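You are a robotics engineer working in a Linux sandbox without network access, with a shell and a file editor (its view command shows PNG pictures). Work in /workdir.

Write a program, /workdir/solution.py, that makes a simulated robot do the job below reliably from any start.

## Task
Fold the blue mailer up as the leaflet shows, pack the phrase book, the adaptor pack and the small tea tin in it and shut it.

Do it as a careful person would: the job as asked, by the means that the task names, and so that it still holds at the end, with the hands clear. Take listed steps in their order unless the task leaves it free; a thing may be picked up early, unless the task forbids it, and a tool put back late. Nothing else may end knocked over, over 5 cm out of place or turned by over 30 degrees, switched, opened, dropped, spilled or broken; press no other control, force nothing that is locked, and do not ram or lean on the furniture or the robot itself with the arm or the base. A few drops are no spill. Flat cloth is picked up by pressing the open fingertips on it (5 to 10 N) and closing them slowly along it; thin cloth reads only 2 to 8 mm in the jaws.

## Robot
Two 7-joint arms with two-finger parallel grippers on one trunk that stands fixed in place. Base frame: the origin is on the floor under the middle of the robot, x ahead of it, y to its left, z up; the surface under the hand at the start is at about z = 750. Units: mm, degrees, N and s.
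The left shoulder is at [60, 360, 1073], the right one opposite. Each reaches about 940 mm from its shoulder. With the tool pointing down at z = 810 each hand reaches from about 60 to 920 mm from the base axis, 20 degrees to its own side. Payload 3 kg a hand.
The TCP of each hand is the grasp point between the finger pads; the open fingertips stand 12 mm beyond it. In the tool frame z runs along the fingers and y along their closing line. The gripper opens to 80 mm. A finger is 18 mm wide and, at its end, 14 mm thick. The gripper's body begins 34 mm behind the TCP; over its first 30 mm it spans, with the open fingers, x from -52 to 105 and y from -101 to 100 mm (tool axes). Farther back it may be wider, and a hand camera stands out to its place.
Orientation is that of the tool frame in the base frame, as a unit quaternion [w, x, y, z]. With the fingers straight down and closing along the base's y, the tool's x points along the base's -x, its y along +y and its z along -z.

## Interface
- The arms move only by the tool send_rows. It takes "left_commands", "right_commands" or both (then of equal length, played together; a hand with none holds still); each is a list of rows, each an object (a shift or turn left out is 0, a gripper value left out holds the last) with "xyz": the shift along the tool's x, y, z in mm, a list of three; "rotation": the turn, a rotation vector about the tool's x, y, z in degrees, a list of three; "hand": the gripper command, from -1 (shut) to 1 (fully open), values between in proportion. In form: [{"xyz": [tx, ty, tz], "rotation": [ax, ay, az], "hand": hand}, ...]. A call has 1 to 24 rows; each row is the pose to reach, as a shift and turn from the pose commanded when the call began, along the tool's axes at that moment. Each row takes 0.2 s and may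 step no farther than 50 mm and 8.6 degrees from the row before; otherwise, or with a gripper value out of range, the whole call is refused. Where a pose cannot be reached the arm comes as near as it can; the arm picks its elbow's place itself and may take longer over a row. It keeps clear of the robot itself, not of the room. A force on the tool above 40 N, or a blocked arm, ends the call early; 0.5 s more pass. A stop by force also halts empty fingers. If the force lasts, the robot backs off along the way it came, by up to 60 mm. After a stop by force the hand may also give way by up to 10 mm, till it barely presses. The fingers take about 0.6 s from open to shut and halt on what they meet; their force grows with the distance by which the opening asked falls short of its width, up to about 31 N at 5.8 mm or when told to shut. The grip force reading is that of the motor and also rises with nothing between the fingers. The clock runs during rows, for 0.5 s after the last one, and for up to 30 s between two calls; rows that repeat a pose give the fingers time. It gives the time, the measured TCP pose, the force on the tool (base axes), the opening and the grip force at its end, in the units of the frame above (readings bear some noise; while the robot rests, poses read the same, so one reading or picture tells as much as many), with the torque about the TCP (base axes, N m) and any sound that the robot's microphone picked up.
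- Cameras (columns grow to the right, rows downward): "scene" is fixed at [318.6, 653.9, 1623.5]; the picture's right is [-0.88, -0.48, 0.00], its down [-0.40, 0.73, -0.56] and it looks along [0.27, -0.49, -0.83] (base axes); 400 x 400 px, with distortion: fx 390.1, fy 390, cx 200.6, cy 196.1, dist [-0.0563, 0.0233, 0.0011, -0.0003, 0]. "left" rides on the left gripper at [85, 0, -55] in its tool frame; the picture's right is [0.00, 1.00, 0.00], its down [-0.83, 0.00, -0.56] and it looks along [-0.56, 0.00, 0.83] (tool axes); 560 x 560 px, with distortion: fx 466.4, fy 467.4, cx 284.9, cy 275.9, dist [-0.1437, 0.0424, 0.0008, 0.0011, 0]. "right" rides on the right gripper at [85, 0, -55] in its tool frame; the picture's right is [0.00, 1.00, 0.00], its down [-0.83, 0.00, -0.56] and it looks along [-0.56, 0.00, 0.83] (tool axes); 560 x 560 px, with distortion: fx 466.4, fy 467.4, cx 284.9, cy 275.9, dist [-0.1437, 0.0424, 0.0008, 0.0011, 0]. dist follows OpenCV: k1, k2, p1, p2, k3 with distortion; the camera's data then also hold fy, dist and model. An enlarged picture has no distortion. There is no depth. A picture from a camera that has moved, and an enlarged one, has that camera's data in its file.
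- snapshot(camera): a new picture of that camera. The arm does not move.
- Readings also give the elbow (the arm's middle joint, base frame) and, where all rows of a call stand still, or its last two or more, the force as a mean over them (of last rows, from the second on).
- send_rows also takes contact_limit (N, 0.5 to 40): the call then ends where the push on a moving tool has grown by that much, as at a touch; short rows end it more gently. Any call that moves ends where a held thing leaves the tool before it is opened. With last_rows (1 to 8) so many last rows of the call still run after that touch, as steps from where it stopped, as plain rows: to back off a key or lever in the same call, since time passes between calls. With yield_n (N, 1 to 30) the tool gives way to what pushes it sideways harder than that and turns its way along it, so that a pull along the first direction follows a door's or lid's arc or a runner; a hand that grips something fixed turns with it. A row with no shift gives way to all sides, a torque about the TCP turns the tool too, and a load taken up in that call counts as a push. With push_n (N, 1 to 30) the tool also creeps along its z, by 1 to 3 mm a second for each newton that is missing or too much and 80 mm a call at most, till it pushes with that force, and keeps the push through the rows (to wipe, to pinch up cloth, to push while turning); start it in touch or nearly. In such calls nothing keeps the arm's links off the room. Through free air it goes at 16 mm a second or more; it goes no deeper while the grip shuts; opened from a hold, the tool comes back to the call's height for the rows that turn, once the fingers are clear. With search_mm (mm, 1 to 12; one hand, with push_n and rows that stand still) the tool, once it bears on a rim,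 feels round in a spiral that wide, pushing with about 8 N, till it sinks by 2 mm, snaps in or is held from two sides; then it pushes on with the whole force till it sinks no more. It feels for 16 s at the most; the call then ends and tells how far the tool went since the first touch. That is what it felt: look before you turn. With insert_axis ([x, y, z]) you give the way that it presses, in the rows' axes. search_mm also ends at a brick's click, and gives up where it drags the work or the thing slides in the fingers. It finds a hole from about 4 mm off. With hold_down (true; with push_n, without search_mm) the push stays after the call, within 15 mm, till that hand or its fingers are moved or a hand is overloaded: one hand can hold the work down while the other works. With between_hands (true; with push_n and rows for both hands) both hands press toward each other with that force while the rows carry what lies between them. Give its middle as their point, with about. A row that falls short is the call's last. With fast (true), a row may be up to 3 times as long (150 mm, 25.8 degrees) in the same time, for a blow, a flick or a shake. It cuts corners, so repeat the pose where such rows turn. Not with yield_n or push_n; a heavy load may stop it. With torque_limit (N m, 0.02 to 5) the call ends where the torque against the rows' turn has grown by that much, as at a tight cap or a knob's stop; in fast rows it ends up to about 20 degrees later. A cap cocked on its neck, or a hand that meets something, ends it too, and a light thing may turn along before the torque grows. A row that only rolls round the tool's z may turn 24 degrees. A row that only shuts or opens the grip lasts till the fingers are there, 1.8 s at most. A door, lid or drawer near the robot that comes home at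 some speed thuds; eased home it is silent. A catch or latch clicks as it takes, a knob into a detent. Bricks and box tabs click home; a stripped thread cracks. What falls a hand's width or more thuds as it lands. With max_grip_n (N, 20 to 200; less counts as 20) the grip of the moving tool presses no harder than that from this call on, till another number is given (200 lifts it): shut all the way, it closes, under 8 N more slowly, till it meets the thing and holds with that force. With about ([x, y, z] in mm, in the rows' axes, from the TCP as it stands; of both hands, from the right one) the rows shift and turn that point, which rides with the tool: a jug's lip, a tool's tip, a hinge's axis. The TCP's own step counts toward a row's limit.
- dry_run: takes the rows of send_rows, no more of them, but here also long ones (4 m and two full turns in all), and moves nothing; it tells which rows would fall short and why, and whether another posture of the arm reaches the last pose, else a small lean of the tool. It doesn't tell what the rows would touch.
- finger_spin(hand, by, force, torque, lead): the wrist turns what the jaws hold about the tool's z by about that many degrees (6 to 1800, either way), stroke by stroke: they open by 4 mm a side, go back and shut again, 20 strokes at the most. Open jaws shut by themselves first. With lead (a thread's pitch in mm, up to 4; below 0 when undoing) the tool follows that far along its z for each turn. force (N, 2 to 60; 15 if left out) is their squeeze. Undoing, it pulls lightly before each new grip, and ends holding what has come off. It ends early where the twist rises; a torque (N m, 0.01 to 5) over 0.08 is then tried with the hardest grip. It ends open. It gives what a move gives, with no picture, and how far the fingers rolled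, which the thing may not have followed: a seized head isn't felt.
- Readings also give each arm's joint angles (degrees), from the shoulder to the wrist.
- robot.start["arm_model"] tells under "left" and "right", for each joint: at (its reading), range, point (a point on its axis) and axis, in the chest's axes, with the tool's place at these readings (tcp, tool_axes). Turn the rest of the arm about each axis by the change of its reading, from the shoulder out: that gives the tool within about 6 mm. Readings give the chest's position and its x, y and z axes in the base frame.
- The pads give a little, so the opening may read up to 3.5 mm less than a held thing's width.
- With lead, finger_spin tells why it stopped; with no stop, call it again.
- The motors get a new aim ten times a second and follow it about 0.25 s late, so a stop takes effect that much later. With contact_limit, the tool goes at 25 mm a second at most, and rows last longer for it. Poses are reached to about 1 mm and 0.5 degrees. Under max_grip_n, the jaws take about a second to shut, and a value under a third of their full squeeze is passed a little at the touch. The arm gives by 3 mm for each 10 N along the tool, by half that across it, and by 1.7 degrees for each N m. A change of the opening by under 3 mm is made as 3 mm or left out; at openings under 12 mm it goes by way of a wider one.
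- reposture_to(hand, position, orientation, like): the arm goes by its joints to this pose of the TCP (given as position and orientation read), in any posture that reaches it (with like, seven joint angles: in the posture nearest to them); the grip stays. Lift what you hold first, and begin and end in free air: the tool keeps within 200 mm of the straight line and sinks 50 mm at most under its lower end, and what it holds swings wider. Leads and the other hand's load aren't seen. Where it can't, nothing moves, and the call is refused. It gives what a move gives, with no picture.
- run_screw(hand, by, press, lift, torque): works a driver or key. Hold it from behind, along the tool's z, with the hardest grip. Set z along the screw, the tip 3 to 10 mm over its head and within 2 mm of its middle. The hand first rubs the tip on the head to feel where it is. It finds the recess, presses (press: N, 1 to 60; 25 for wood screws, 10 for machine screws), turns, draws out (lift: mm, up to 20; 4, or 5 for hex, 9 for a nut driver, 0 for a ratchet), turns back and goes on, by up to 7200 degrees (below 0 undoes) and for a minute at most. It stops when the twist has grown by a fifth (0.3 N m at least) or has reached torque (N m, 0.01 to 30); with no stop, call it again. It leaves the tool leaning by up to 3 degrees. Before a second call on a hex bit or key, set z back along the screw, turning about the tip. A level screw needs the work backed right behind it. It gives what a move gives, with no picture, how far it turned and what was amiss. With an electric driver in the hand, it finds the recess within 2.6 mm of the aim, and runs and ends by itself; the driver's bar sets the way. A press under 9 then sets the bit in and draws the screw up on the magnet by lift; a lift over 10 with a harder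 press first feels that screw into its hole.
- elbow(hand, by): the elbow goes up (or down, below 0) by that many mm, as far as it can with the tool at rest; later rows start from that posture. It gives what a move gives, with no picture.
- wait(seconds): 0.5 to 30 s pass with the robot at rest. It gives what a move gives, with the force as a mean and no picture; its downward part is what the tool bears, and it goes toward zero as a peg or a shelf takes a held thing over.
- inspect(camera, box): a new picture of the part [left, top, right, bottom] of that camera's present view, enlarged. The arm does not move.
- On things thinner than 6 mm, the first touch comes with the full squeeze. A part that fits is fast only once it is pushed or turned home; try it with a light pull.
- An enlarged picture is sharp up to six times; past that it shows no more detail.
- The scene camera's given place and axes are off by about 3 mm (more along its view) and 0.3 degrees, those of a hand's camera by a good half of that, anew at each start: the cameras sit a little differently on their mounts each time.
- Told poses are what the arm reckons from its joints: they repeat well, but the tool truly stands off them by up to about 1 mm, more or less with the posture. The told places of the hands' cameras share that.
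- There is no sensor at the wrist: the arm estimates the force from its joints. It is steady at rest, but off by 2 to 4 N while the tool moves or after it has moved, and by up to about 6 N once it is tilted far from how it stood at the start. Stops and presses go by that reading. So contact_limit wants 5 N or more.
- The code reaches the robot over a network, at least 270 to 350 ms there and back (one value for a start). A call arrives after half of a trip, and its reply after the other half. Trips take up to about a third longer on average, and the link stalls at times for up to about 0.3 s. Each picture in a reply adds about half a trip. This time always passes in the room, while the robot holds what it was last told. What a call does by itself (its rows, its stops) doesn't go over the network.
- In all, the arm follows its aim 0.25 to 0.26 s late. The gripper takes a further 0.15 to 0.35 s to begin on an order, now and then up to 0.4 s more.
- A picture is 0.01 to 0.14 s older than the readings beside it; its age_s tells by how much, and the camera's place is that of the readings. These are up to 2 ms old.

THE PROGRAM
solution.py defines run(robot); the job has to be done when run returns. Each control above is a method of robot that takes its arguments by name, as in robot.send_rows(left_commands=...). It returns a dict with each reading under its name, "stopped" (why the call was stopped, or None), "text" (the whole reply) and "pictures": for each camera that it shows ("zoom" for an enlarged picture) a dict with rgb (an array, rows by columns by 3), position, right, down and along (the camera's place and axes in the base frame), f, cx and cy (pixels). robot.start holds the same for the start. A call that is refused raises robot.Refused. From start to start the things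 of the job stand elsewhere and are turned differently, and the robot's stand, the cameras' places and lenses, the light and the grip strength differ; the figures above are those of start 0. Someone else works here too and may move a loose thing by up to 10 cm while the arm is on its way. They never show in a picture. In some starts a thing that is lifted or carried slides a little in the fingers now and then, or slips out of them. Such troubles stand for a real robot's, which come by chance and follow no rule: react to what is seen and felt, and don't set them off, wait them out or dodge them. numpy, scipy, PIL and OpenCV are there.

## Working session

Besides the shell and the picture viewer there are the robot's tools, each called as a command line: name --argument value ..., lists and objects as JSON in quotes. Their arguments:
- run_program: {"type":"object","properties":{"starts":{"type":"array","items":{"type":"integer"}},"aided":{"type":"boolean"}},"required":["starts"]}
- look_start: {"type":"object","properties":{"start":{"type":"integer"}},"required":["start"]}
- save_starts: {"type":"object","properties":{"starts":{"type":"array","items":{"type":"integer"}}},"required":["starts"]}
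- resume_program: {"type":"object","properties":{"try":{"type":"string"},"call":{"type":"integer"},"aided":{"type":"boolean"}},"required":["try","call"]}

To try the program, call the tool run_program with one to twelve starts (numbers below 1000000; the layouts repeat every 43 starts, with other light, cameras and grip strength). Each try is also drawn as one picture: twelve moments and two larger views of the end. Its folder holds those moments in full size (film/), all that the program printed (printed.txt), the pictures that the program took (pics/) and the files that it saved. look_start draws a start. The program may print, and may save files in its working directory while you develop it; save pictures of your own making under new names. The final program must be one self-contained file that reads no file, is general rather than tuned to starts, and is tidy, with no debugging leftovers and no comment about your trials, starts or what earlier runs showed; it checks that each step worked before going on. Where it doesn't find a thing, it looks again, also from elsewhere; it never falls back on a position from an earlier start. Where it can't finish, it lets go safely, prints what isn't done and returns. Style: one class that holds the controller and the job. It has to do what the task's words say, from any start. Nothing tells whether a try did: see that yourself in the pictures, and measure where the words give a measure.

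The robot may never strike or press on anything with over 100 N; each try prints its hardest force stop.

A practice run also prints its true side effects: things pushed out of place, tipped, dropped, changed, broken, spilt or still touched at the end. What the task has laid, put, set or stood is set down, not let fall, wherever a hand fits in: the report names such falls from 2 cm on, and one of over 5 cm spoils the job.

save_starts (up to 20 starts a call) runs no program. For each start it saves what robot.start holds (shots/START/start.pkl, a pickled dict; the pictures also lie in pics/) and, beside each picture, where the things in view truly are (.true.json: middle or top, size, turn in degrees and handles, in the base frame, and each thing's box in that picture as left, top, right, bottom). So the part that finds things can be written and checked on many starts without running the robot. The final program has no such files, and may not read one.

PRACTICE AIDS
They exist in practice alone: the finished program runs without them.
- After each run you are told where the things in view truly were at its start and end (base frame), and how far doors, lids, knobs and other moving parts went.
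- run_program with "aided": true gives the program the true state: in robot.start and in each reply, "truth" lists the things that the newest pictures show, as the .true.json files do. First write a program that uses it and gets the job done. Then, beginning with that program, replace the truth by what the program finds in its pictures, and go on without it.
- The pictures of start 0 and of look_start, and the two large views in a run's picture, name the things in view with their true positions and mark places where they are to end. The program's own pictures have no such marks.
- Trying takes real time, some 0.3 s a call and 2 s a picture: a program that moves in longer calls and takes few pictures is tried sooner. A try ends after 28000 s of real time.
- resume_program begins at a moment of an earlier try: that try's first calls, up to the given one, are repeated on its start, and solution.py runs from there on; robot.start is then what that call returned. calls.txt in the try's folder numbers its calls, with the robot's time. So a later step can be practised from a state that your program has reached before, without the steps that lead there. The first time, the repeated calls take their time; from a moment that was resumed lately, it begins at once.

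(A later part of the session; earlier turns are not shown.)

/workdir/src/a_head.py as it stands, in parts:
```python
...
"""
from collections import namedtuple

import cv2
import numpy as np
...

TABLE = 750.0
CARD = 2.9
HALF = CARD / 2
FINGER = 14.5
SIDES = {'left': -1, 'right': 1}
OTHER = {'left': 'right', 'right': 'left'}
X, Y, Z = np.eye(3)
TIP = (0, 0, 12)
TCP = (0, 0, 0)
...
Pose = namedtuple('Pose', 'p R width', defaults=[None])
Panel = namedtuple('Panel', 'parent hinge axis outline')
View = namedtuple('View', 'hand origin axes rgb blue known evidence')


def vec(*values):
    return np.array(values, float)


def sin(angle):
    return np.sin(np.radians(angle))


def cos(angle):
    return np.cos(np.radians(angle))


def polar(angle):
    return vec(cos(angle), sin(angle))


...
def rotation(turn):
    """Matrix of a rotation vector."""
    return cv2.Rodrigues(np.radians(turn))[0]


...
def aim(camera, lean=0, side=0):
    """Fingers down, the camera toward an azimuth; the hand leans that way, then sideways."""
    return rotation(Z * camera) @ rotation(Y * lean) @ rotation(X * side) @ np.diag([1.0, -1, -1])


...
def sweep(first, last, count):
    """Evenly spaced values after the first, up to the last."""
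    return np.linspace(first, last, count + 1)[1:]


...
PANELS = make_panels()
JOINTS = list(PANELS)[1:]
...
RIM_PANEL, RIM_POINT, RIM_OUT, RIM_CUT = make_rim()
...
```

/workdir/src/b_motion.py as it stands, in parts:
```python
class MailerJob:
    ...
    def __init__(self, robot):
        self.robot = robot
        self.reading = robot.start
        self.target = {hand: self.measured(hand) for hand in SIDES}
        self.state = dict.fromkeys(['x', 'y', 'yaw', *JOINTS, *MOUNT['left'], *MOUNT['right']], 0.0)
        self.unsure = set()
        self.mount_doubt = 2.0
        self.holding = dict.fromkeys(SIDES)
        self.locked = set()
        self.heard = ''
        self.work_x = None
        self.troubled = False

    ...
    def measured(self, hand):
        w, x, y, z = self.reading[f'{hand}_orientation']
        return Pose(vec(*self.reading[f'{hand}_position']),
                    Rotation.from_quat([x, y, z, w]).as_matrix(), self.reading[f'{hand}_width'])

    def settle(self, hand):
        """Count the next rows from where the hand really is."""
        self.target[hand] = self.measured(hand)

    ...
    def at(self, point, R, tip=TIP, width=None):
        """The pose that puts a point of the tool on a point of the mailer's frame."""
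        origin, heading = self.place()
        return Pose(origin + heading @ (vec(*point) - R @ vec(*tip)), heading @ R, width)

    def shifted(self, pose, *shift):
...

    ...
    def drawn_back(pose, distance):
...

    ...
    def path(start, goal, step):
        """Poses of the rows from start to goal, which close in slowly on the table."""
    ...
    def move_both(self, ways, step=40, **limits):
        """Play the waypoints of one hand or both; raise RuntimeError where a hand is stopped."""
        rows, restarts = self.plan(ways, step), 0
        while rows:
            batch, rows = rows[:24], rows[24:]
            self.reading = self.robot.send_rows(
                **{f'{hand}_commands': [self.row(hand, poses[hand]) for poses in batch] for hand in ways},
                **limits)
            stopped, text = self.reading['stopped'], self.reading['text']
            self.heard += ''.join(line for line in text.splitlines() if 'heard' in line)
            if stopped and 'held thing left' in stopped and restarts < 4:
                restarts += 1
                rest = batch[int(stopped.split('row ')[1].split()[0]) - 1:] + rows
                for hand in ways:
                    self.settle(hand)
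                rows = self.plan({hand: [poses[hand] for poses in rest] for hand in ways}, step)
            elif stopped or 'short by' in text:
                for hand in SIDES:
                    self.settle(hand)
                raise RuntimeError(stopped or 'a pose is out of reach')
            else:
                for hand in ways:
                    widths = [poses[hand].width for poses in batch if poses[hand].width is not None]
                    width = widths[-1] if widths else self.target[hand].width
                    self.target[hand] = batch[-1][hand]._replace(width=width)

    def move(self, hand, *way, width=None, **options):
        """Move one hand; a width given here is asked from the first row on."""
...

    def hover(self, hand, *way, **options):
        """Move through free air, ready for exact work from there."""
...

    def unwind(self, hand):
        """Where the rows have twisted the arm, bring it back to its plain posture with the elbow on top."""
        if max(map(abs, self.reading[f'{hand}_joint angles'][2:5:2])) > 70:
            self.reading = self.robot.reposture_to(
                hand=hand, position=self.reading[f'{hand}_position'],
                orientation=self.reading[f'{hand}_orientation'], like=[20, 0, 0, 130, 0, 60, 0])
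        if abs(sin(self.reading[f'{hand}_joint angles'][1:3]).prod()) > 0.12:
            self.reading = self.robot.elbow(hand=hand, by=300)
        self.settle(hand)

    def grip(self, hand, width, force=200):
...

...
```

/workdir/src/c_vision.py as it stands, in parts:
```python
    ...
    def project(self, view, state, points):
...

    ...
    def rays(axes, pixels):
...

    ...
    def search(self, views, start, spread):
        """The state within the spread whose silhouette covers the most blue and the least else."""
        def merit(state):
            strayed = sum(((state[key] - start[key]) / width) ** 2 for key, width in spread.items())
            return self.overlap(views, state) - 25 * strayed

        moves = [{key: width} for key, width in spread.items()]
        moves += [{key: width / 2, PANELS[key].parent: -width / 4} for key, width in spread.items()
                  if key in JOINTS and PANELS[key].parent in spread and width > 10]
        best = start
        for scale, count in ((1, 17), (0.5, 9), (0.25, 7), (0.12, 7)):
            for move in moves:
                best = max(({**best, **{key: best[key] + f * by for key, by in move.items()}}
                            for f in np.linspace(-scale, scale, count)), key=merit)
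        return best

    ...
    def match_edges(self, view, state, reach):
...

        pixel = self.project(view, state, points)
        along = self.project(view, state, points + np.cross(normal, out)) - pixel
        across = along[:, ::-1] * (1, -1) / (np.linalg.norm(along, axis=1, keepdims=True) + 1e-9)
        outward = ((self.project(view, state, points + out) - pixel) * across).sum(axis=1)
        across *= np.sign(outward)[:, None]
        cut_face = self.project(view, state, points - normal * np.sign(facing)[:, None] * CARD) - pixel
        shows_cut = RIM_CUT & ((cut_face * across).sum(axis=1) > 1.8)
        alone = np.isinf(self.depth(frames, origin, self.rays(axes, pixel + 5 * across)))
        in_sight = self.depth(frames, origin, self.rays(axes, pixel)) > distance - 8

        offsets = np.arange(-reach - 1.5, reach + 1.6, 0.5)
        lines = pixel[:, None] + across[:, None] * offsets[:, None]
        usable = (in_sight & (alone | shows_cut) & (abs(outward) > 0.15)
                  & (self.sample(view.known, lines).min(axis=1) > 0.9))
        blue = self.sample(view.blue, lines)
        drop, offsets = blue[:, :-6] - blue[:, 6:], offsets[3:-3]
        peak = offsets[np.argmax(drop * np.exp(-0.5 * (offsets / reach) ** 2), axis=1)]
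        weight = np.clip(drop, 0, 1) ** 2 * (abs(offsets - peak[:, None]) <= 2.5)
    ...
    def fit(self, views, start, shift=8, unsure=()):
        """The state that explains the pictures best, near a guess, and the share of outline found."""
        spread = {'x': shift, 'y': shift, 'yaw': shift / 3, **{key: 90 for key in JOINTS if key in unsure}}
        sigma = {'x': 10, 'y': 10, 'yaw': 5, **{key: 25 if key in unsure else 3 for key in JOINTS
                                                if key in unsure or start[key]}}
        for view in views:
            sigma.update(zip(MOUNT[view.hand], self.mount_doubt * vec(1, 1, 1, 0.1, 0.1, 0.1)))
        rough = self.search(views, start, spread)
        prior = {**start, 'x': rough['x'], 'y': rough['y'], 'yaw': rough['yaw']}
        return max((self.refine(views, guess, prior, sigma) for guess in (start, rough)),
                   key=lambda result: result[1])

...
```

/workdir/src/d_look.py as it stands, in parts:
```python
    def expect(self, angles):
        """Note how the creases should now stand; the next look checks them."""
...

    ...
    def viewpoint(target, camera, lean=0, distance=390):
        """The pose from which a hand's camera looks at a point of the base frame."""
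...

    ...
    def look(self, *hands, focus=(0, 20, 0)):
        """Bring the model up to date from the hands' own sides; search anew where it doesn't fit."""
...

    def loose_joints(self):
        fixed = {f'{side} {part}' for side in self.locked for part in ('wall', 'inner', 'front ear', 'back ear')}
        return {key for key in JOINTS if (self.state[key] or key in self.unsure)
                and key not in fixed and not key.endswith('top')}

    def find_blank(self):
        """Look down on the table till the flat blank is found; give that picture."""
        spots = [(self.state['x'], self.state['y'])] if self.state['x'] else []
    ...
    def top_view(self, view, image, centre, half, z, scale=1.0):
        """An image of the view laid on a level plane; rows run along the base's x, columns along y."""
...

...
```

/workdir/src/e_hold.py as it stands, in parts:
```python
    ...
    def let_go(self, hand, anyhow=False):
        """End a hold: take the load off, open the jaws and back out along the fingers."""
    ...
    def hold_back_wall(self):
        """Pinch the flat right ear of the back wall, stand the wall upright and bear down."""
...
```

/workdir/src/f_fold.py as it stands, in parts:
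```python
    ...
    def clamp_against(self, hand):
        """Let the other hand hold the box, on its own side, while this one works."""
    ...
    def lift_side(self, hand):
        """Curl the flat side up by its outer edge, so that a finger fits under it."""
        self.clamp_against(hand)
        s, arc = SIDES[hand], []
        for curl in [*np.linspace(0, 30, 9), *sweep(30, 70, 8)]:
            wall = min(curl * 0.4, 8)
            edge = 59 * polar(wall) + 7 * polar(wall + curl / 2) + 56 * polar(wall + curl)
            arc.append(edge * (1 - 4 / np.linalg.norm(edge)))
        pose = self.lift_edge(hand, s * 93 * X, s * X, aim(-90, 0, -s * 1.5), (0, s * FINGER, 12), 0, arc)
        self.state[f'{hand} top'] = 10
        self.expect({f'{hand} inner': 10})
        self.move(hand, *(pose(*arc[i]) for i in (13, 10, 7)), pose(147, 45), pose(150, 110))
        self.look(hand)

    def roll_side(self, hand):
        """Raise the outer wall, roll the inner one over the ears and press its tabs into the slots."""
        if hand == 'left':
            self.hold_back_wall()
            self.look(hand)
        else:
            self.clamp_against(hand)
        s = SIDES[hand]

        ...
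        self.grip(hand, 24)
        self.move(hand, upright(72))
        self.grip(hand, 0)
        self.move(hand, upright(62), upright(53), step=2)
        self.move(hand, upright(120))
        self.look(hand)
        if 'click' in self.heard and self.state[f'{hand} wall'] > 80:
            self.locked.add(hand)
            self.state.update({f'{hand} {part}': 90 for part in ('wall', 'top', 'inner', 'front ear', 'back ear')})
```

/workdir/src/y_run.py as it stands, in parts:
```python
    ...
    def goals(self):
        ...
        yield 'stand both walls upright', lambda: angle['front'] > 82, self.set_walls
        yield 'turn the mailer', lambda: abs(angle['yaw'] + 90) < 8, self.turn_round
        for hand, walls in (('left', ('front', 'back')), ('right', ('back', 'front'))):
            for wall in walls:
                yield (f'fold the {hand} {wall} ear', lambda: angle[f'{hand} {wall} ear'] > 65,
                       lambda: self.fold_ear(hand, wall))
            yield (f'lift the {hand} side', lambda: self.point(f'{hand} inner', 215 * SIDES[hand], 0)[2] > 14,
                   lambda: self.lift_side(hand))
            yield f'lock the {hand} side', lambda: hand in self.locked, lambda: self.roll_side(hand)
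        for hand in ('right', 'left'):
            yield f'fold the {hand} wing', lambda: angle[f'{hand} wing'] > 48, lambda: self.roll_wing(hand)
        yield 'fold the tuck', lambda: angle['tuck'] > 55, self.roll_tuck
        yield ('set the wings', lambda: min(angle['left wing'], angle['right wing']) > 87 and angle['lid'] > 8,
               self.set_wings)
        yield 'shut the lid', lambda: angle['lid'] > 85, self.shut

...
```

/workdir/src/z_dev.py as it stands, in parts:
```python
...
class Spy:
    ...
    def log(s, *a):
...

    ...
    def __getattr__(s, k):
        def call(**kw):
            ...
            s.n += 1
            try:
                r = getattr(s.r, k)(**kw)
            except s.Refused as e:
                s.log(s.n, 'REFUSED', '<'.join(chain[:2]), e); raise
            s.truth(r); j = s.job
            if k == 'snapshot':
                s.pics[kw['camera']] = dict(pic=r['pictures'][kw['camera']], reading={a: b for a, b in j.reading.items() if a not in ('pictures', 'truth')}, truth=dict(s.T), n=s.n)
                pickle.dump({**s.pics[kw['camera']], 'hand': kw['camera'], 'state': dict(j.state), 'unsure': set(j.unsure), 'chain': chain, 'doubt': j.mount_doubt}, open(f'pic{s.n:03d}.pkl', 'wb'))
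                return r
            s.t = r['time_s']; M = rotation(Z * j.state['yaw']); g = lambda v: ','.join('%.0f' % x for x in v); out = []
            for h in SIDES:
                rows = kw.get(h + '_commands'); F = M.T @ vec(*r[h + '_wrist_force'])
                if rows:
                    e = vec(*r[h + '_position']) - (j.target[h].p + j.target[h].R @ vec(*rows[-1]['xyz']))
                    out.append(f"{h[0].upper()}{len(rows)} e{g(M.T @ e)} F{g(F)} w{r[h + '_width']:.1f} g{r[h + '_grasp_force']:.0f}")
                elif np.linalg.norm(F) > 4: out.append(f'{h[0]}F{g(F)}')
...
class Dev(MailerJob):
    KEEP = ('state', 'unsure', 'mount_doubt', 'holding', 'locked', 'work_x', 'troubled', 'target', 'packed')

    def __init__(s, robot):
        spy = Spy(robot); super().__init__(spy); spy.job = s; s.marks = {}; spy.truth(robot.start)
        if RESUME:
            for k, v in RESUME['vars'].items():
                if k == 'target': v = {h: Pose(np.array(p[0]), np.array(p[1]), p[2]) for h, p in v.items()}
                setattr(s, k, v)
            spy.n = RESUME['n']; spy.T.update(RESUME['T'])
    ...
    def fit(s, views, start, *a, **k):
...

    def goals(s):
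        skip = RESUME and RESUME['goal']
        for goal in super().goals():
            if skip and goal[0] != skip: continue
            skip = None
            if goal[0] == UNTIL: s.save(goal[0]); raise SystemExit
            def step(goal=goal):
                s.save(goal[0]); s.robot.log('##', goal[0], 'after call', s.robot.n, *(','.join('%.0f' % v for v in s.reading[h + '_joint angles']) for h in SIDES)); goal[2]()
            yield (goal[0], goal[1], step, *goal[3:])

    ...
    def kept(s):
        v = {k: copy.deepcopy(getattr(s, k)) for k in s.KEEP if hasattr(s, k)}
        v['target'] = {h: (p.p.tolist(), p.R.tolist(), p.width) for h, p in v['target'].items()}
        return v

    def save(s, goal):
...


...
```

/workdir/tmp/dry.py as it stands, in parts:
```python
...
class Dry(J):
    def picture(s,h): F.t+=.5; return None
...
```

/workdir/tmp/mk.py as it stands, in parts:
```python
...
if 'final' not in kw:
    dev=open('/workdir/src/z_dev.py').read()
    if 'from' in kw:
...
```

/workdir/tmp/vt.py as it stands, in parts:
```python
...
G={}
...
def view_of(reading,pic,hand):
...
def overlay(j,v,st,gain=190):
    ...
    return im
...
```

View /workdir/tmp/o.png

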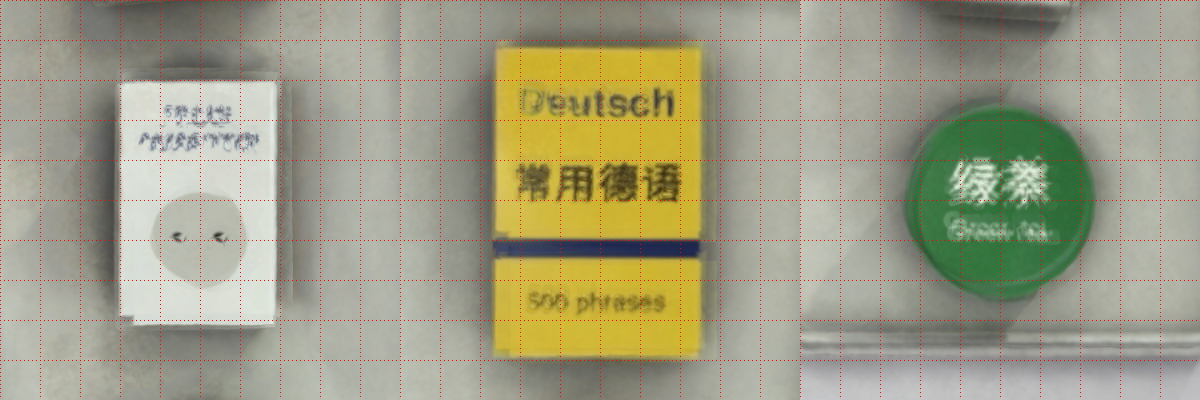

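```bash
cd /workdir; python - <<'E'
p='src/a_head.py'; s=open(p).read()
s=s.replace("""View = namedtuple('View', 'hand origin axes rgb blue known evidence')
""","""View = namedtuple('View', 'hand origin axes rgb blue known evidence')
Gift = namedtuple('Gift', 'width height channels pattern slot')

# A pattern lists patches (x, y, half width, half length, shade); one without a length is a disc.
# A slot gives x and z in the mailer and the hand's tilt that keeps the gripper off the near wall.
GIFTS = {
    'phrase book': Gift(52, 16, (0, 1), [(0, 0, 31, 44, 0), (0, 0, 26, 39, 1), (0, -12, 26, 2.2, 0),
                                         (0, 4.5, 20, 4, 0.6)], (32, 3, 9)),
    'adaptor pack': Gift(40, 18, (0, 1, 2), [(0, 0, 22, 33, 0.6), (0, 0, 20, 31, 1), (0, -9, 12, 0, 0.82),
                                             (-5, -8.7, 2, 0, 0.1), (5, -8.7, 2, 0, 0.1), (0, 22, 8.5, 2, 0.65),
                                             (0, 15.3, 15, 2, 0.65)], (-34, 3, -9)),
    'small tea tin': Gift(48, 13, (1,), [(0, 0, 31, 0, 0), (0, 0, 24, 0, 1), (0, 0, 12, 0, 0.65)], (28, 19, 0)),
}
""")
s=s.replace("TABLE = 750.0\n","TABLE = 750.0\nTRAY = TABLE + 4\n")
s=s.replace("        self.locked = set()\n","        self.locked = set()\n        self.packed = set()\n        self.taken_at = None\n")
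open(p,'w').write(s)
p='src/b_motion.py'; s=open(p).read()
s=s.replace("""    def unwind(self, hand):""","""    def feel(self, hand, pose):
        \"\"\"Go toward a pose till something is touched; tell how far short of it the hand stays.\"\"\"
        with suppress(RuntimeError):
            self.move(hand, pose, step=5, contact_limit=8)
        return np.linalg.norm(pose.p - self.measured(hand).p)

    def unwind(self, hand):""")
open(p,'w').write(s)
p='src/a_head.py'; s=open(p).read()
s=s.replace("from collections import namedtuple\n","from collections import namedtuple\nfrom contextlib import suppress\n")
open(p,'w').write(s)
p='src/y_run.py'; s=open(p).read()
s=s.replace("""        yield ('set the wings'""","""        for name in GIFTS:
            yield f'pack the {name}', lambda: name in self.packed, lambda: self.pack(name), 8
        yield ('set the wings'""")
s=s.replace("""                    self.settle(hand)
                    self.let_go(hand, anyhow=True)""","""                    self.settle(hand)
                    if self.holding[hand] in GIFTS:
                        self.put_back()
                    self.let_go(hand, anyhow=True)""")
open(p,'w').write(s)
E
cat > src/h_pack.py <<'E'
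    # ------------------------------------------------------------------ packing

    def spot(self, name, view, centre, half, foot):
        """Place and turn of a gift whose top shows in a square of the view, or None."""
        gift, lit = GIFTS[name], np.isin(range(3), GIFTS[name].channels)
        tint = np.maximum(view.rgb[..., lit].min(axis=2) - view.rgb[..., ~lit].max(axis=2, initial=0), 0)
        tint, known = (np.float64(self.top_view(view, image, centre, half + 55, foot + gift.height))
                       for image in (tint, view.known))
        tint = cv2.GaussianBlur(tint, (0, 0), 1)
        grid, best = np.dstack(np.mgrid[-55:56, -55:56]), (0.62, None)

        def total(image, kernel):
            return cv2.filter2D(image * known, -1, kernel)[55:-55, 55:-55]

        for yaw in range(0, 360, 9 if half > 100 else 4) if gift.pattern[0][3] else [0]:
            x, y = np.moveaxis(grid @ rotation(Z * yaw)[:2, :2], -1, 0)
            area, shades = np.zeros(x.shape), np.full(x.shape, float(gift.pattern[0][4]))
            for x0, y0, wide, long, shade in gift.pattern:
                depth = np.minimum(wide - abs(x - x0), long - abs(y - y0)) if long else wide - np.hypot(x - x0, y - y0)
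                shades += (shade - shades) * np.clip(depth + 0.5, 0, 1)
                area[depth > 0] = 1
            shades = cv2.GaussianBlur(shades, (0, 0), 1) * area
            count = total(1, area) + 1
            seen, drawn = total(tint, area) / count, total(1, shades) / count
            spread = ((total(tint ** 2, area) / count - seen ** 2 + 0.03 ** 2)
                      * (total(1, shades ** 2) / count - drawn ** 2 + 0.03 ** 2))
            match = (total(tint, shades) / count - seen * drawn) / np.sqrt(spread) * (count > 0.55 * area.sum())
            peak = np.unravel_index(np.argmax(match), match.shape)
            if match[peak] > best[0]:
                best = match[peak], vec(*(vec(*centre[:2]) + peak - half), yaw)
        return best[1]

    def find_gift(self, name):
        """Look for a gift on the right of the table, then on the way to the mailer and round it."""
        x, y = self.state['x'], self.state['y']
        for centre, lean in (((600, -280), -15), ((x, y - 110), -25), ((470, -330), -25), ((760, -330), -5),
                             ((x + 150, y - 200), -15), ((x - 20, y), -25)):
            self.move('right', self.viewpoint(vec(*centre, TABLE), 180, lean, 430))
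            self.unwind('right')
            place = self.spot(name, self.picture('right'), centre, 250, TRAY)
            if place is not None:
                return place
        raise RuntimeError(f'the {name} is not in sight')

    def in_mailer(self, place):
        origin, heading = self.place()
        return place is not None and (abs((place[:2] - origin[:2]) @ heading[:2, :2]) < (80, 50)).all()

    def pick(self, name, place):
        """Take a gift across its width, after a last look from just above it."""
        gift, round_gift = GIFTS[name], not GIFTS[name].pattern[0][3]

        def pose(height):
            camera = 180 if round_gift else (place[2] - 25) % 180 + 115
            return Pose(vec(*place[:2], TRAY + 16 + height), aim(camera))

        for _ in range(4):
            self.hover('right', pose(100), width=80)
            last, place = place, self.spot(name, self.picture('right'), place, 100, TRAY)
            if place is None:
                raise RuntimeError(f'the {name} is no longer there')
            if np.linalg.norm((place - last)[:2]) < 20:
                break
        self.hover('right', pose(28), width=gift.width + 22)
        if self.feel('right', pose(0)) > 6:
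            raise RuntimeError(f'the fingers came down on something at the {name}')
        self.taken_at = pose(0)
        self.grip('right', 0, force=20)
        self.holding['right'] = name
        self.move('right', pose(32), step=12)
        self.check_hold(name)

    def check_hold(self, name):
        if abs(self.reading['right_width'] + 1 - GIFTS[name].width) > 5:
            raise RuntimeError(f'the {name} is not in the jaws')

    def set_down(self, pose):
        """Lower what the right hand holds till it stands, let it go and back out."""
        self.feel('right', pose)
        self.holding['right'] = None
        self.grip('right', self.reading['right_width'] + 9)
        self.hover('right', self.drawn_back(self.target['right']._replace(width=None), 100), step=15)

    def put_back(self):
        """Return a gift that is still in the jaws to where it was taken."""
        pose = self.measured('right')
        if pose.width > 20:
            height = max(pose.p[2], TABLE + 110) if pose.p[2] > TRAY + 60 or self.in_mailer(pose.p) else TRAY + 50
            self.move('right', Pose(vec(*pose.p[:2], height), pose.R),
                      Pose(vec(*self.taken_at.p[:2], height), self.taken_at.R))
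            self.set_down(self.drawn_back(self.taken_at, -3))
        self.holding['right'] = None

    def stow(self, name):
        """Carry a gift low to the mailer, see how it sits in the jaws and set it down in its slot."""
        gift = GIFTS[name]
        x, z, tilt = gift.slot
        level, tilted, foot = aim(-90), aim(-90, 0, tilt), vec(0, 0, 16)
        self.move('right', self.at((230, -25, 38), level, foot), step=30)
        self.check_hold(name)
        hand = self.measured('right')
        place = self.spot(name, self.picture('right'), hand.p, 30, hand.p[2] - 16)
        if place is not None:
            foot[0] = (place[:2] - hand.p[:2]) @ hand.R[:2, 0]
        if abs(foot[0]) > 14:
            raise RuntimeError(f'the {name} has slid in the jaws')
        self.look('left')
        self.move('right', self.at((170, -20, 78), level, foot), self.at((x, -8, 78), level, foot),
                  self.at((x, -4, 72), tilted, foot), step=30)
        self.check_hold(name)
        self.set_down(self.at((x, -4, z - 1 + gift.width / 2 * abs(sin(tilt))), tilted, foot))
        slot = self.at((x, -4, z), level, TCP).p
        place = self.spot(name, self.picture('right'), slot, 70, slot[2])
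        self.move('right', self.at((200, -30, 130), level))
        return place

    def pack(self, name):
        self.let_go('right')
        self.look('left')
        place = self.find_gift(name)
        if not self.in_mailer(place):
            self.pick(name, place)
            place = self.stow(name)
        if self.in_mailer(place):
            self.packed.add(name)

E
cat > tmp/t1.py <<'E'
import sys; sys.path.insert(0,'/workdir/tmp')
import vt
from vt import *
src=open('/workdir/src/h_pack.py').read().replace('return best[1]','return best').replace('(0.62, None)','(0,None)')
exec('class H:\n'+src,G)
fs=sorted(glob.glob(f'/workdir/runs/085_*/pic*.pkl'))
for f in fs:
    P=pickle.load(open(f,'rb')); j,v=view_of(P['reading'],P['pic'],P['hand']); out=[]; t0=time.time()
    for name in GIFTS:
        t=P['truth'][name]; far=v.origin[2]>1100; c=v.origin[:2]+.3
        sc,p=G['H'].spot(j,name,v,c,250 if far else 100,754); e=p[:2]-t['centre'][:2]
        out.append('%.2f %.0f,%.0f,%.0f'%(sc,*e,(p[2]-t['yaw']+180)%360-180))
    print(f.split('/')[3][4:],'far' if far else '   ',' | '.join(out),'%.1fs'%(time.time()-t0))
E
python tmp/t1.py
```

```text
start1 far 0.89 0,0,-4 | 0.82 1,0,3 | 0.91 1,0,62 9.1s
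start1     0.93 1,0,-1 | 0.78 3,1,-2 | 0.22 86,44,62 3.6s
start1     0.92 1,-1,-1 | 0.84 2,0,-2 | 0.90 2,0,62 4.1s
start1     0.26 -144,-104,179 | 0.84 1,-0,-2 | 0.92 1,-0,62 4.4s
start12 far 0.92 1,-0,-1 | 0.83 1,-0,-3 | 0.93 1,1,-115 10.8s
start12     0.87 -0,-0,-2 | 0.87 -0,-1,1 | 0.09 -85,-38,-115 4.6s
start12     0.88 2,0,2 | 0.87 2,-0,1 | 0.93 2,0,-115 4.2s
start12     0.31 61,7,-34 | 0.80 3,-0,1 | 0.92 2,-0,-115 4.3s
start20 far 0.87 0,-1,1 | 0.89 0,-1,-1 | 0.92 1,-1,-104 10.6s
start20     0.86 0,-1,1 | 0.90 1,-1,0 | 0.13 -200,-91,-104 4.4s
start25 far 0.88 0,0,4 | 0.82 -1,0,2 | 0.92 -1,0,-56 10.5s
start25     0.93 -2,0,1 | 0.86 -2,0,0 | 0.15 -79,53,-56 4.3s
start25     0.93 -1,-0,1 | 0.87 -2,1,0 | 0.93 -2,-0,-56 4.4s
start25     0.35 46,-28,1 | 0.88 -1,-0,0 | 0.92 -3,0,-56 4.4s
start4 far 0.89 -0,-3,3 | 0.89 -0,-3,1 | 0.92 -0,-3,-57 10.7s
start4     0.92 -1,-2,0 | 0.89 0,-2,-1 | 0.19 -78,49,-57 4.3s
start4     0.92 0,-2,0 | 0.88 1,-2,-1 | 0.92 0,-2,-57 4.2s
start9 far 0.93 4,0,1 | 0.88 4,-1,-1 | 0.92 2,-1,-14 11.0s
start9     0.91 3,0,-1 | 0.88 3,-1,2 | 0.11 14,125,-14 4.3s
start9     0.91 3,-1,-1 | 0.85 3,-1,2 | 0.91 2,-2,-14 4.3s
start9     0.26 12,-181,179 | 0.88 3,-0,2 | 0.89 3,-0,-14 4.2s
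```

```bash
cd /workdir; cat > tmp/t2.py <<'E'
import sys; sys.path.insert(0,'/workdir/tmp')
from vt import *
src=open('/workdir/src/h_pack.py').read().replace('return best[1]','return best').replace('(0.62, None)','(0,None)')
exec('class H:\n'+src,G)
out=[]
for f in sorted(glob.glob(f'/workdir/runs/085_*/pic*.pkl'))[::2]+sorted(glob.glob(f'/workdir/runs/084_*/pic*.pkl'))[::4]:
    P=pickle.load(open(f,'rb')); j,v=view_of(P['reading'],P['pic'],P['hand']); t=P['truth']['adaptor pack']
    q=j.project(v,j.state,vec(*t['centre'])); k=v.known.copy(); cv2.circle(k,(int(q[0]),int(q[1])),int(30*450/np.linalg.norm(v.origin-t['centre'])),0,-1)
    c=(v.origin+v.axes[:,2]*(770-v.origin[2])/v.axes[2,2])[:2]
    out.append('%.2f'%G['H'].spot(j,'adaptor pack',v._replace(known=k),c,250,754)[0])
print(out)
E
python tmp/t2.py; cat tmp/dry.py
```

```text
['0.40', '0.42', '0.37', '0.46', '0.43', '0.37', '0.42', '0.39', '0.37', '0.39', '0.43', '0.44', '0.42', '0.40', '0.40']
"""offline check of src/: clearances (hand-hand, table, panels) and reach.  args: X=465 only=(names) draw=((func,line),..)"""
import sys,pickle,glob; sys.path.insert(0,'/workdir/tmp')
import numpy as np, geo, kin, caps
from scipy.spatial.transform import Rotation as Rot
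kw={a.split('=')[0]:eval(a.split('=',1)[1]) for a in sys.argv[1:]}
src=''.join(open(f).read() for f in sorted(glob.glob('/workdir/src/[a-y]_*.py'))); LINES=src.split('\n')
G={}; exec(compile(src,'sol','exec'),G); J=G['MailerJob']
st=pickle.load(open('/workdir/shots/18/start.pkl','rb'))
NAME={'front':'fw','back':'bw','lid':'l','tuck':'tf',**{f'{h} {a}':h[0]+b for h in('left','right') for a,b in (('front ear','fe'),('back ear','be'),('wall','ow'),('top','wt'),('inner','iw'),('wing','lw'))}}
class Fake:
    Refused=KeyError
    def __init__(s):
        s.arm={h:kin.Arm(st,h) for h in ('left','right')}; s.q={h:s.arm[h].q0.copy() for h in s.arm}; s.gf={h:0 for h in s.arm}
        q=lambda v:Rot.from_quat([*v[1:],v[0]]).as_matrix()
        s.P={h:[np.array(st[h+'_position']),q(st[h+'_orientation']),80.] for h in s.arm}; s.start=s.rd(); s.t=0; s.n=0; s.ims=[]; s.Q={}; s.on=True
    def rd(s):
        L={'stopped':None,'text':'heard click'}
        for h,(p,R,w) in s.P.items():
            x,y,z,q=Rot.from_matrix(R).as_quat(); L.update({h+'_position':list(p),h+'_orientation':[q,x,y,z],h+'_width':max(w,2.6),h+'_wrist_force':[0,0,0],h+'_grasp_force':20*(w<1),h+'_elbow':[0,0,0],h+'_joint angles':np.degrees(s.q[h]).tolist()})
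        return L
    def send_rows(s,left_commands=None,right_commands=None,**k):
        rows={h:r for h,r in (('left',left_commands),('right',right_commands)) if r}; P0={h:list(s.P[h]) for h in rows}; c=s.c; W={}
        f=sys._getframe(1); chain=[]
        while f and f.f_code.co_name not in('ensure','run'):
            if f.f_code.co_name not in('<listcomp>','move','move_both','hover','grip','pinch','<lambda>','look_'): chain.append((f.f_code.co_name,f.f_lineno))
            f=f.f_back
        show=not kw.get('only') or any(n in kw['only'] for n,_ in chain)
        def note(k,v,j):
            if k not in W or v<W[k][0]: W[k]=(v,j)
        n=len(next(iter(rows.values()))); s.t+=.85+.2*n; s.n+=1; now={NAME[k]:c.state[k] for k in NAME}
        moving={NAME[k] for k in c.unsure if abs(now[NAME[k]]-s.Q.get(NAME[k],0))>3} if chain[0][0]!='look' else set()
        for _ in range(4): moving|={k for k,v in geo.PAN.items() if v[0] in moving}
        o,M=c.place()
        for j in range(n):
            for h,r in rows.items():
                p,R,w=P0[h]; r=r[j]; s.P[h]=[p+R@np.array(r['xyz']),R@G['rotation'](np.array(r['rotation'])),(r['hand']+1)*40 if 'hand' in r else s.P[h][2]]
                s.q[h],e=s.arm[h].ik(*s.P[h][:2],s.q[h],it=25); lim=s.arm[h].lim; m=np.degrees(np.minimum(s.q[h]-lim[:,0],lim[:,1]-s.q[h]))
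                if e>2: note(h[0]+'REACH',-e,j)
                if m.min()<4: note(h[0]+'J%d'%(m.argmin()+1),m.min(),j)
            if not show: continue
            d,a_,b_=caps.gap(s.q['left'],s.q['right'])
            if d<kw.get('arm',30): note('ARM '+a_+'/'+b_,d,j)
            H=[(M.T@(p-o),M.T@R,w) for p,R,w in s.P.values()]
            for k_,d in geo.clear(now,H,16).items():
                own=k_[2][:2]!='o.'
                if own and (d>kw.get('lim',5) or k_[2] in moving or 'lr'[k_[0]] not in [h[0] for h in rows] or chain[0][0] in('drag','turn_round')): continue
                if own and k_[1][:3] in('tip','mid','up+','up-') and (d>-5.5 or chain[0][0] in ('pin','lift_edge','let_go')) and chain[0][0] not in('look','park') and not kw.get('tips'): continue
                note('lr'[k_[0]]+'.'+k_[1]+'/'+k_[2],d,j)
        if kw.get('j') and show and n>kw['j']: W['q'+' '.join(','.join('%.0f'%v for v in np.degrees(s.q[h])) for h in s.q)]=(0,0)
        if W and show: print('<'.join(f'{a}:{b}' for a,b in chain),' '.join(f'{k}:{v:.0f}@{j}' for k,(v,j) in sorted(W.items())))
        if chain[0][1] in kw.get('draw',()): s.ims.append(geo.draw({**now,**kw.get('q',{})},H,**kw.get('view',{})))
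        return s.rd()
    def wait(s,seconds): s.t+=seconds+.35; return s.rd()
    def elbow(s,hand,by):
        a=s.arm[hand]; q=s.q[hand]
        for _ in range(60):
            t,Q,P,Z=a.fk(q); n=np.linalg.svd(np.r_[np.cross(Z,t-P).T/300,Z.T])[2][-1]; g=(a.fk(q+.01*n)[2][3,2]-P[3,2])/.01
            q2,e=a.ik(*s.P[hand][:2],q+n*np.clip(g/600,-.08,.08),it=5)
            if e<1: q=q2
        s.q[hand]=q; return s.rd()
    def reposture_to(s,hand,position,orientation,like):
        s.P[hand][:2]=np.array(position),Rot.from_quat([*orientation[1:],orientation[0]]).as_matrix()
        s.q[hand],e=s.arm[hand].ik(*s.P[hand][:2],np.radians(like),it=200); s.t+=2; return s.rd()
F=Fake()
class Dry(J):
    def picture(s,h): F.t+=.5; return None
    def fit(s,views,start,*a,**k): F.Q={NAME[k]:s.state[k] for k in NAME}; return dict(start),1
    def refit(s,views): return (dict(s.state) if s.state['x'] else {**s.state,**dict(zip(('x','y','yaw'),kw.get('at',(560,50,-100))))}),1
    def choose_work_place(s): s.work_x=kw.get('X',465)
    def find_item(s,name,*a,**k): return None
c=F.c=Dry(F)
if 'hook' in kw: exec(open(kw['hook']).read())
c.run(); print('time %.0f calls %d'%(F.t,F.n))
if F.ims: geo.cv2.imwrite('/workdir/tmp/o.png',np.hstack(F.ims))
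```

```bash
cd /workdir; python - <<'E'
p='src/d_look.py'; s=open(p).read()
s=s.replace("""    def loose_joints(self):
        fixed = {f'{side} {part}' for side in self.locked for part in ('wall', 'inner', 'front ear', 'back ear')}
        return {key for key in JOINTS if (self.state[key] or key in self.unsure)
                and key not in fixed and not key.endswith('top')}
""","""    def loose_joints(self):
        \"\"\"The creases that have been worked on and that no locked side holds.\"\"\"
        fixed = {f'{side} {part}' for side in self.locked for part in SIDE_PARTS}
        if self.locked:
            fixed |= {'front', 'back'}
        return {key for key in JOINTS if self.state[key] or key in self.unsure} - fixed
""")
open(p,'w').write(s)
p='src/a_head.py'; s=open(p).read()
s=s.replace("X, Y, Z = np.eye(3)\n","SIDE_PARTS = 'wall', 'top', 'inner', 'front ear', 'back ear'\nX, Y, Z = np.eye(3)\n")
open(p,'w').write(s)
p='src/c_vision.py'; s=open(p).read()
s=s.replace("""        spread = {'x': shift, 'y': shift, 'yaw': shift / 3, **{key: 90 for key in JOINTS if key in unsure}}
        sigma = {'x': 10, 'y': 10, 'yaw': 5, **{key: 25 if key in unsure else 3 for key in JOINTS
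                                                if key in unsure or start[key]}}
""","""        loose = [key for key in JOINTS if key in self.loose_joints()]
        spread = {'x': shift, 'y': shift, 'yaw': shift / 3, **{key: 90 for key in loose if key in unsure}}
        sigma = {'x': 10, 'y': 10, 'yaw': 5, **{key: 25 if key in unsure else 3 for key in loose}}
""")
s=s.replace("""        alone = np.isinf(self.depth(frames, origin, self.rays(axes, pixel + 5 * across)))
        in_sight = self.depth(frames, origin, self.rays(axes, pixel)) > distance - 8
""","""        alone = np.all([np.isinf(self.depth(frames, origin, self.rays(axes, pixel + by * across)))
                        for by in (1.5, 5)], axis=0)
        wrapped = [list(PANELS).index(f'{side} {part}') for side in self.locked for part in SIDE_PARTS[2:]]
        in_sight = (self.depth(frames, origin, self.rays(axes, pixel)) > distance - 8) & ~np.isin(RIM_PANEL, wrapped)
""")
open(p,'w').write(s)
p='src/f_fold.py'; s=open(p).read()
s=s.replace("""            self.state.update({f'{hand} {part}': 90 for part in ('wall', 'top', 'inner', 'front ear', 'back ear')})""","""            self.state.update({f'{hand} {part}': 90 for part in SIDE_PARTS}, front=89, back=90)""")
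open(p,'w').write(s)
p='src/z_dev.py'; s=open(p).read()
s=s.replace("'doubt': j.mount_doubt}","'doubt': j.mount_doubt, 'locked': set(j.locked)}")
s=s.replace("'target', 'packed')","'target', 'packed', 'taken_at')")
s=s.replace("""        v['target'] = {h: (p.p.tolist(), p.R.tolist(), p.width) for h, p in v['target'].items()}
        return v""","""        v['target'] = {h: (p.p.tolist(), p.R.tolist(), p.width) for h, p in v['target'].items()}
        v['taken_at'] = None
        return v""")
s=s.replace("""    def goals(s):""","""    def spot(s, name, view, centre, half, foot):
        p = super().spot(name, view, centre, half, foot); t = s.robot.now.get(name)
        s.robot.log(f'   SPOT {s.robot.n} {name}', None if p is None else np.round(p).tolist(), t and (t['centre'], t['yaw'], t.get('tilt')))
        return p

    def goals(s):""")
open(p,'w').write(s)
E
cat > tmp/ev.py <<'E'
"""ev.py RUN [from] [to] [S=suffix]: refit saved pictures offline, against the truth"""
import sys; sys.path.insert(0,'/workdir/tmp')
from vt import *
kw=dict(a.split('=') for a in sys.argv[1:] if '=' in a); a=[int(x) for x in sys.argv[1:] if '=' not in x]+[0,9999][len([x for x in sys.argv[1:] if '=' not in x])-1:]
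SHORT={'front':'fw','back':'bw','lid':'l','tuck':'tf',**{f'{h} {p}':h[0]+b for h in SIDES for p,b in (('front ear','fe'),('back ear','be'),('wall','ow'),('top','wt'),('inner','iw'),('wing','lw'))}}
d=sorted(glob.glob(f'/workdir/runs/{a[0]:03d}_*{kw.get("S","")}'))[0]; groups=[]; ims=[]
for f in sorted(glob.glob(d+'/pic*.pkl')):
    P=pickle.load(open(f,'rb'))
    if not a[1]<=P['n']<=a[2] or not any(c.startswith('look:') for c in P['chain']): continue
    if groups and groups[-1][-1]['n']==P['n']-1 and groups[-1][-1]['hand']!=P['hand']: groups[-1].append(P)
    else: groups.append([P])
for g in groups:
    P=g[-1]; T=P['truth']; js=[view_of(p['reading'],p['pic'],p['hand']) for p in g]; j=js[0][0]; V=[v for _,v in js]
    j.state.update(P['state']); j.unsure=P['unsure']; j.mount_doubt=P['doubt']
    j.locked=P['locked'] if 'locked' in P else {h for h in SIDES if T.get(h+' inner',0)>85 and h+' inner' not in j.unsure}
    for h in j.locked: j.state.update({f'{h} {p}':90 for p in SIDE_PARTS},front=89,back=90)
    st,sh=j.fit(V,j.state,unsure=j.unsure); e=rotation(Z*T['yaw']).T@vec(st['x']-T['x'],st['y']-T['y'],0)
    print(P['n'],''.join(v.hand[0] for v in V),'%.2f %.1f,%.1f,%.1f'%(sh,e[0],e[1],(st['yaw']-T['yaw']+180)%360-180),*[f'{SHORT[k]}={st[k]:.0f}/{T[k]:.0f}' for k in JOINTS if k in T and (k in j.unsure or abs(st[k]-T[k])>3)])
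    if str(P['n']) in kw.get('show','').split(','): ims+=[cv2.resize(overlay(j,v,st)[120:520,100:500],(600,600),interpolation=cv2.INTER_CUBIC) for v in V]
if ims: save(ims)
E
python tmp/ev.py 83 0 180; python tmp/ev.py 84 show=207,286
```

```text
140 lr 0.86 -1.0,-2.3,0.3 fw=85/85 bw=75/76 tf=-18/-15 lbe=0/-7 rbe=0/-7
143 lr 0.86 -0.9,-2.2,0.4 tf=-19/-15 lbe=0/-7 rbe=0/-7
151 l 0.87 -2.0,-1.9,-0.2 tf=-20/-15 lbe=0/-7 rbe=0/-7
158 l 0.88 -1.9,-1.3,-0.3 tf=-20/-15 lfe=80/82 lbe=0/-7 rbe=0/-7
166 l 0.90 -1.4,-1.4,-0.3 tf=-19/-15 lbe=79/79 rbe=0/-7
177 l 0.89 -1.2,-1.6,-0.2 tf=-19/-15 lwt=10/22 liw=11/-1 rbe=0/-7
186 l 0.86 0.9,-2.1,0.5 fw=85/85 bw=87/90 l=-19/-22 tf=-18/-15 lwt=10/22 liw=11/-1 rlw=0/-9
207 l 0.78 1.0,-0.9,-0.0 l=-19/-23 tf=-18/-15 lfe=81/90 lbe=80/90 low=87/90 liw=102/92 rbe=0/4 rlw=0/-7
214 lr 0.81 -0.3,-1.9,0.6
222 r 0.98 -0.9,-1.2,0.4
230 r 0.97 -0.3,-1.6,-0.4 rbe=81/82
237 r 0.95 -0.7,-1.8,-0.3 rfe=83/84
248 r 0.97 -0.9,-1.7,-0.4 row=0/6 rwt=11/29 riw=24/3
269 r 0.84 -0.6,-2.1,-0.7 rfe=83/90 rbe=83/90 row=90/90 riw=92/92
279 r 0.89 -1.6,-1.9,-0.6 l=-15/-16 rlw=63/64
286 lr 0.87 -1.5,-1.4,-0.4
294 l 0.83 -2.8,-0.0,0.6
305 l 0.88 -2.7,-0.9,0.4 l=-16/-15 llw=63/64
318 l 0.86 -1.4,-1.0,0.1 l=-28/-24 tf=69/73
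```

View /workdir/tmp/o.png

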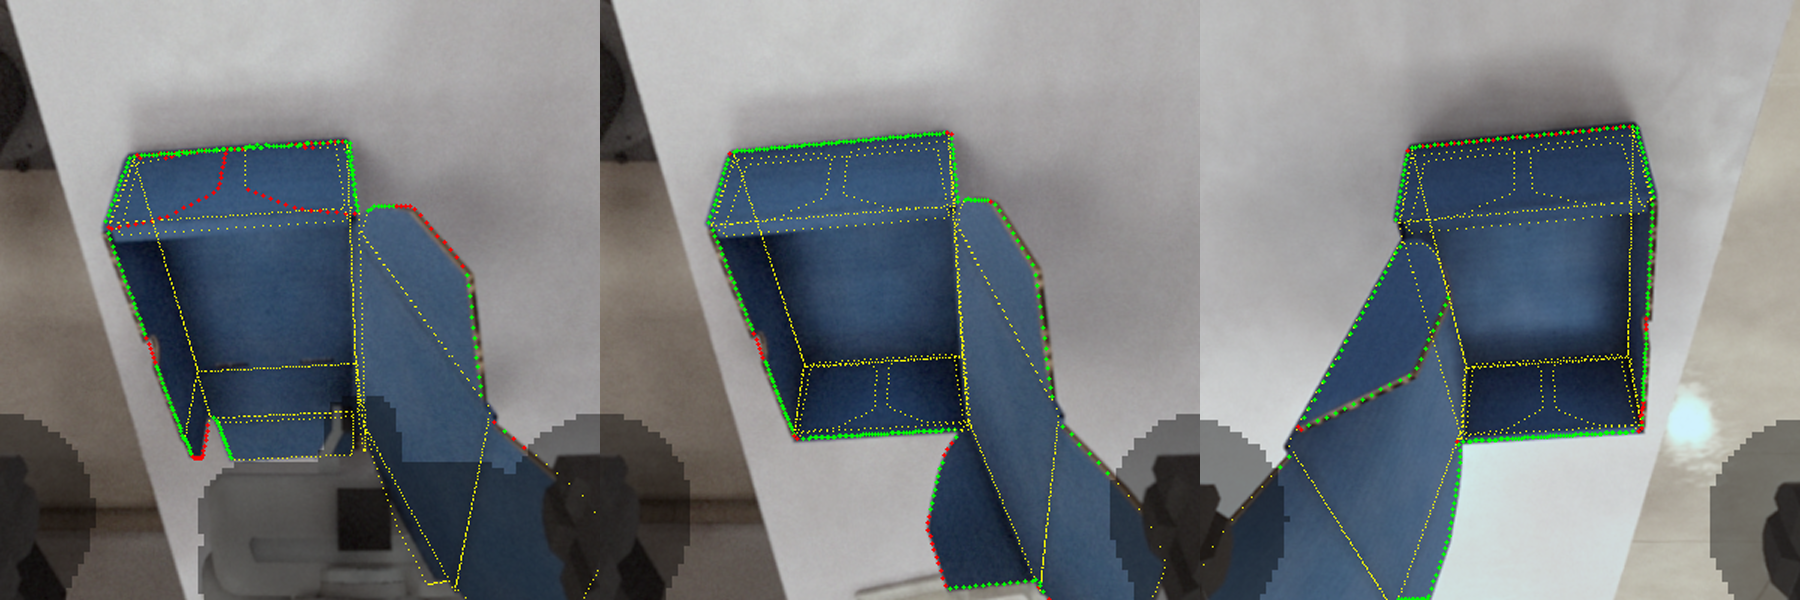

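```bash
cd /workdir; python - <<'E'
p='src/f_fold.py'; s=open(p).read()
s=s.replace("""        self.state[f'{hand} top'] = 10
        self.expect({f'{hand} inner': 10})
""","""        self.expect({f'{hand} top': 25})
        self.heard = ''
""")
i=s.index("    def roll_side(self, hand):")
s=s[:i]+'''    def at_side(self, hand, x, z, tilt, tip, width):
        """Jaws across a side wall, leaning outward; a point of their closing line lies at x and z."""
        s = SIDES[hand]
        return self.at((s * x, -5, z), aim(-90, 0, -s * tilt), (0, s * tip, 12), width)

    def raise_side(self, hand):
        """Push the outer wall upright by the inner one and lay that over the ears."""
        def under(wall, curl, width, reach=44):
            x, z = (vec(93, HALF) + 59 * polar(wall) + 7 * polar(wall + curl / 2) + 56 * polar(wall + curl)
                    + HALF * polar(wall + curl - 90) - (56 - reach) * polar(max(wall + curl, 75)))
            return self.at_side(hand, x, max(z, 3 + (2 * FINGER + width) * sin(15)), 15, width / 2 + FINGER, width)

        s, wall = SIDES[hand], np.clip(self.state[f'{hand} wall'], 0, 39)
        curl = self.state[f'{hand} top'] + self.state[f'{hand} inner']
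        self.expect({f'{hand} wall': 50, f'{hand} top': 53, f'{hand} inner': 44 * (curl > 70)})
        if curl > 70:
            self.hover(hand, self.at_side(hand, 165, 150, 15, -31, 62), self.at_side(hand, 160, 75, 30, -31, 62))
            self.move(hand, *(self.at_side(hand, *station, -31, 62)
                              for station in ((150, 36, 30), (133, 42, 25), (125, 47, 18))), step=6)
            return
        first = under(wall, min(curl, 45), 0)
        self.hover(hand, self.shifted(first, s * 25, 0, 90), self.shifted(first, s * 14, 0, 15))
        self.move(hand, self.shifted(first, s * 14, 0, 0), first, step=10)
        self.move(hand, *(under(a, np.interp(a, (wall, 40), (min(curl, 45), 45)), 0) for a in sweep(wall, 50, 7)),
                  *(under(a, 45, 10 * i) for i, a in enumerate(sweep(50, 90, 6))))
        self.move(hand, under(90, 50, 56, 36), *(under(90, a, 62, 36) for a in (56, 64, 72, 80, 85)))

    def lock_side(self, hand):
        """Roll a side over its ears, pinch it together and press its tabs into the slots."""
        def astride(x, z, tilt, width):
            return self.at_side(hand, x, z, tilt, -width / 2, width)

        def upright(z, tilt=0):
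            return self.at_side(hand, 89.7, z, tilt, 0, None)

        if hand == 'left':
            self.hold_back_wall()
            self.look(hand)
        else:
            self.clamp_against(hand)
        stood = self.state[f'{hand} wall'] > 78
        if stood:
            self.hover(hand, upright(130), upright(75), width=44)
        else:
            self.raise_side(hand)
            self.move(hand, *(astride(x, 48, 15, width) for x, width in
                              ((122, 57), (117, 52), (112, 47), (107, 42), (102, 38), (99, 34))))
            self.expect({f'{hand} inner': 44})
            self.move(hand, astride(96, 42, 15, 32), step=3)
        self.move(hand, astride(95, 30, 10, 30), astride(95, 21, 5, 26), astride(95, 21, 0, 18), upright(21), step=5)
        self.grip(hand, 0)
        # The tabs drag on the floor; rocking the jaws lets the inner wall ride up till it is flat.
        for _ in range(7):
            if self.reading[f'{hand}_width'] < 11.5:
                break
            self.move(hand, *(upright(21, tilt) for tilt in (3, 6, 9, 9, 6, 3, 0, 0)))
        if self.grip(hand, 0, force=20) > 11.5:
            raise RuntimeError(f'the {hand} side does not close')
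        self.expect({f'{hand} {part}': 90 for part in SIDE_PARTS})
        self.move(hand, upright(9), step=1.5)
        self.move(hand, upright(20), step=3)
        self.grip(hand, 24)
        self.move(hand, upright(72))
        self.grip(hand, 0)
        self.move(hand, upright(62), upright(52), step=2)
        self.move(hand, upright(120))
        self.look(hand)
        if self.state[f'{hand} wall'] > 78 and ('click' in self.heard or stood):
            self.locked.add(hand)
            self.state.update({f'{hand} {part}': 90 for part in SIDE_PARTS}, front=89, back=90)

'''
open(p,'w').write(s)
p='src/y_run.py'; s=open(p).read()
s=s.replace("self.roll_side(hand)","self.lock_side(hand)")
open(p,'w').write(s)
E
python - <<'E'
import pickle
M=pickle.load(open('/workdir/runs/084_start27/marks.pkl','rb')); m=M[318]
for h in ('left','right'): m['vars']['state'].update({f'{h} {p}':90 for p in ('wall','top','inner','front ear','back ear')},front=89,back=90)
pickle.dump(M,open('/workdir/runs/084_start27/marks.pkl','wb'))
E
python tmp/mk.py from=84:318 goal="pack the phrase book" until="set the wings"
```

```text
resume 084_start27 call 318 pack the phrase book
```

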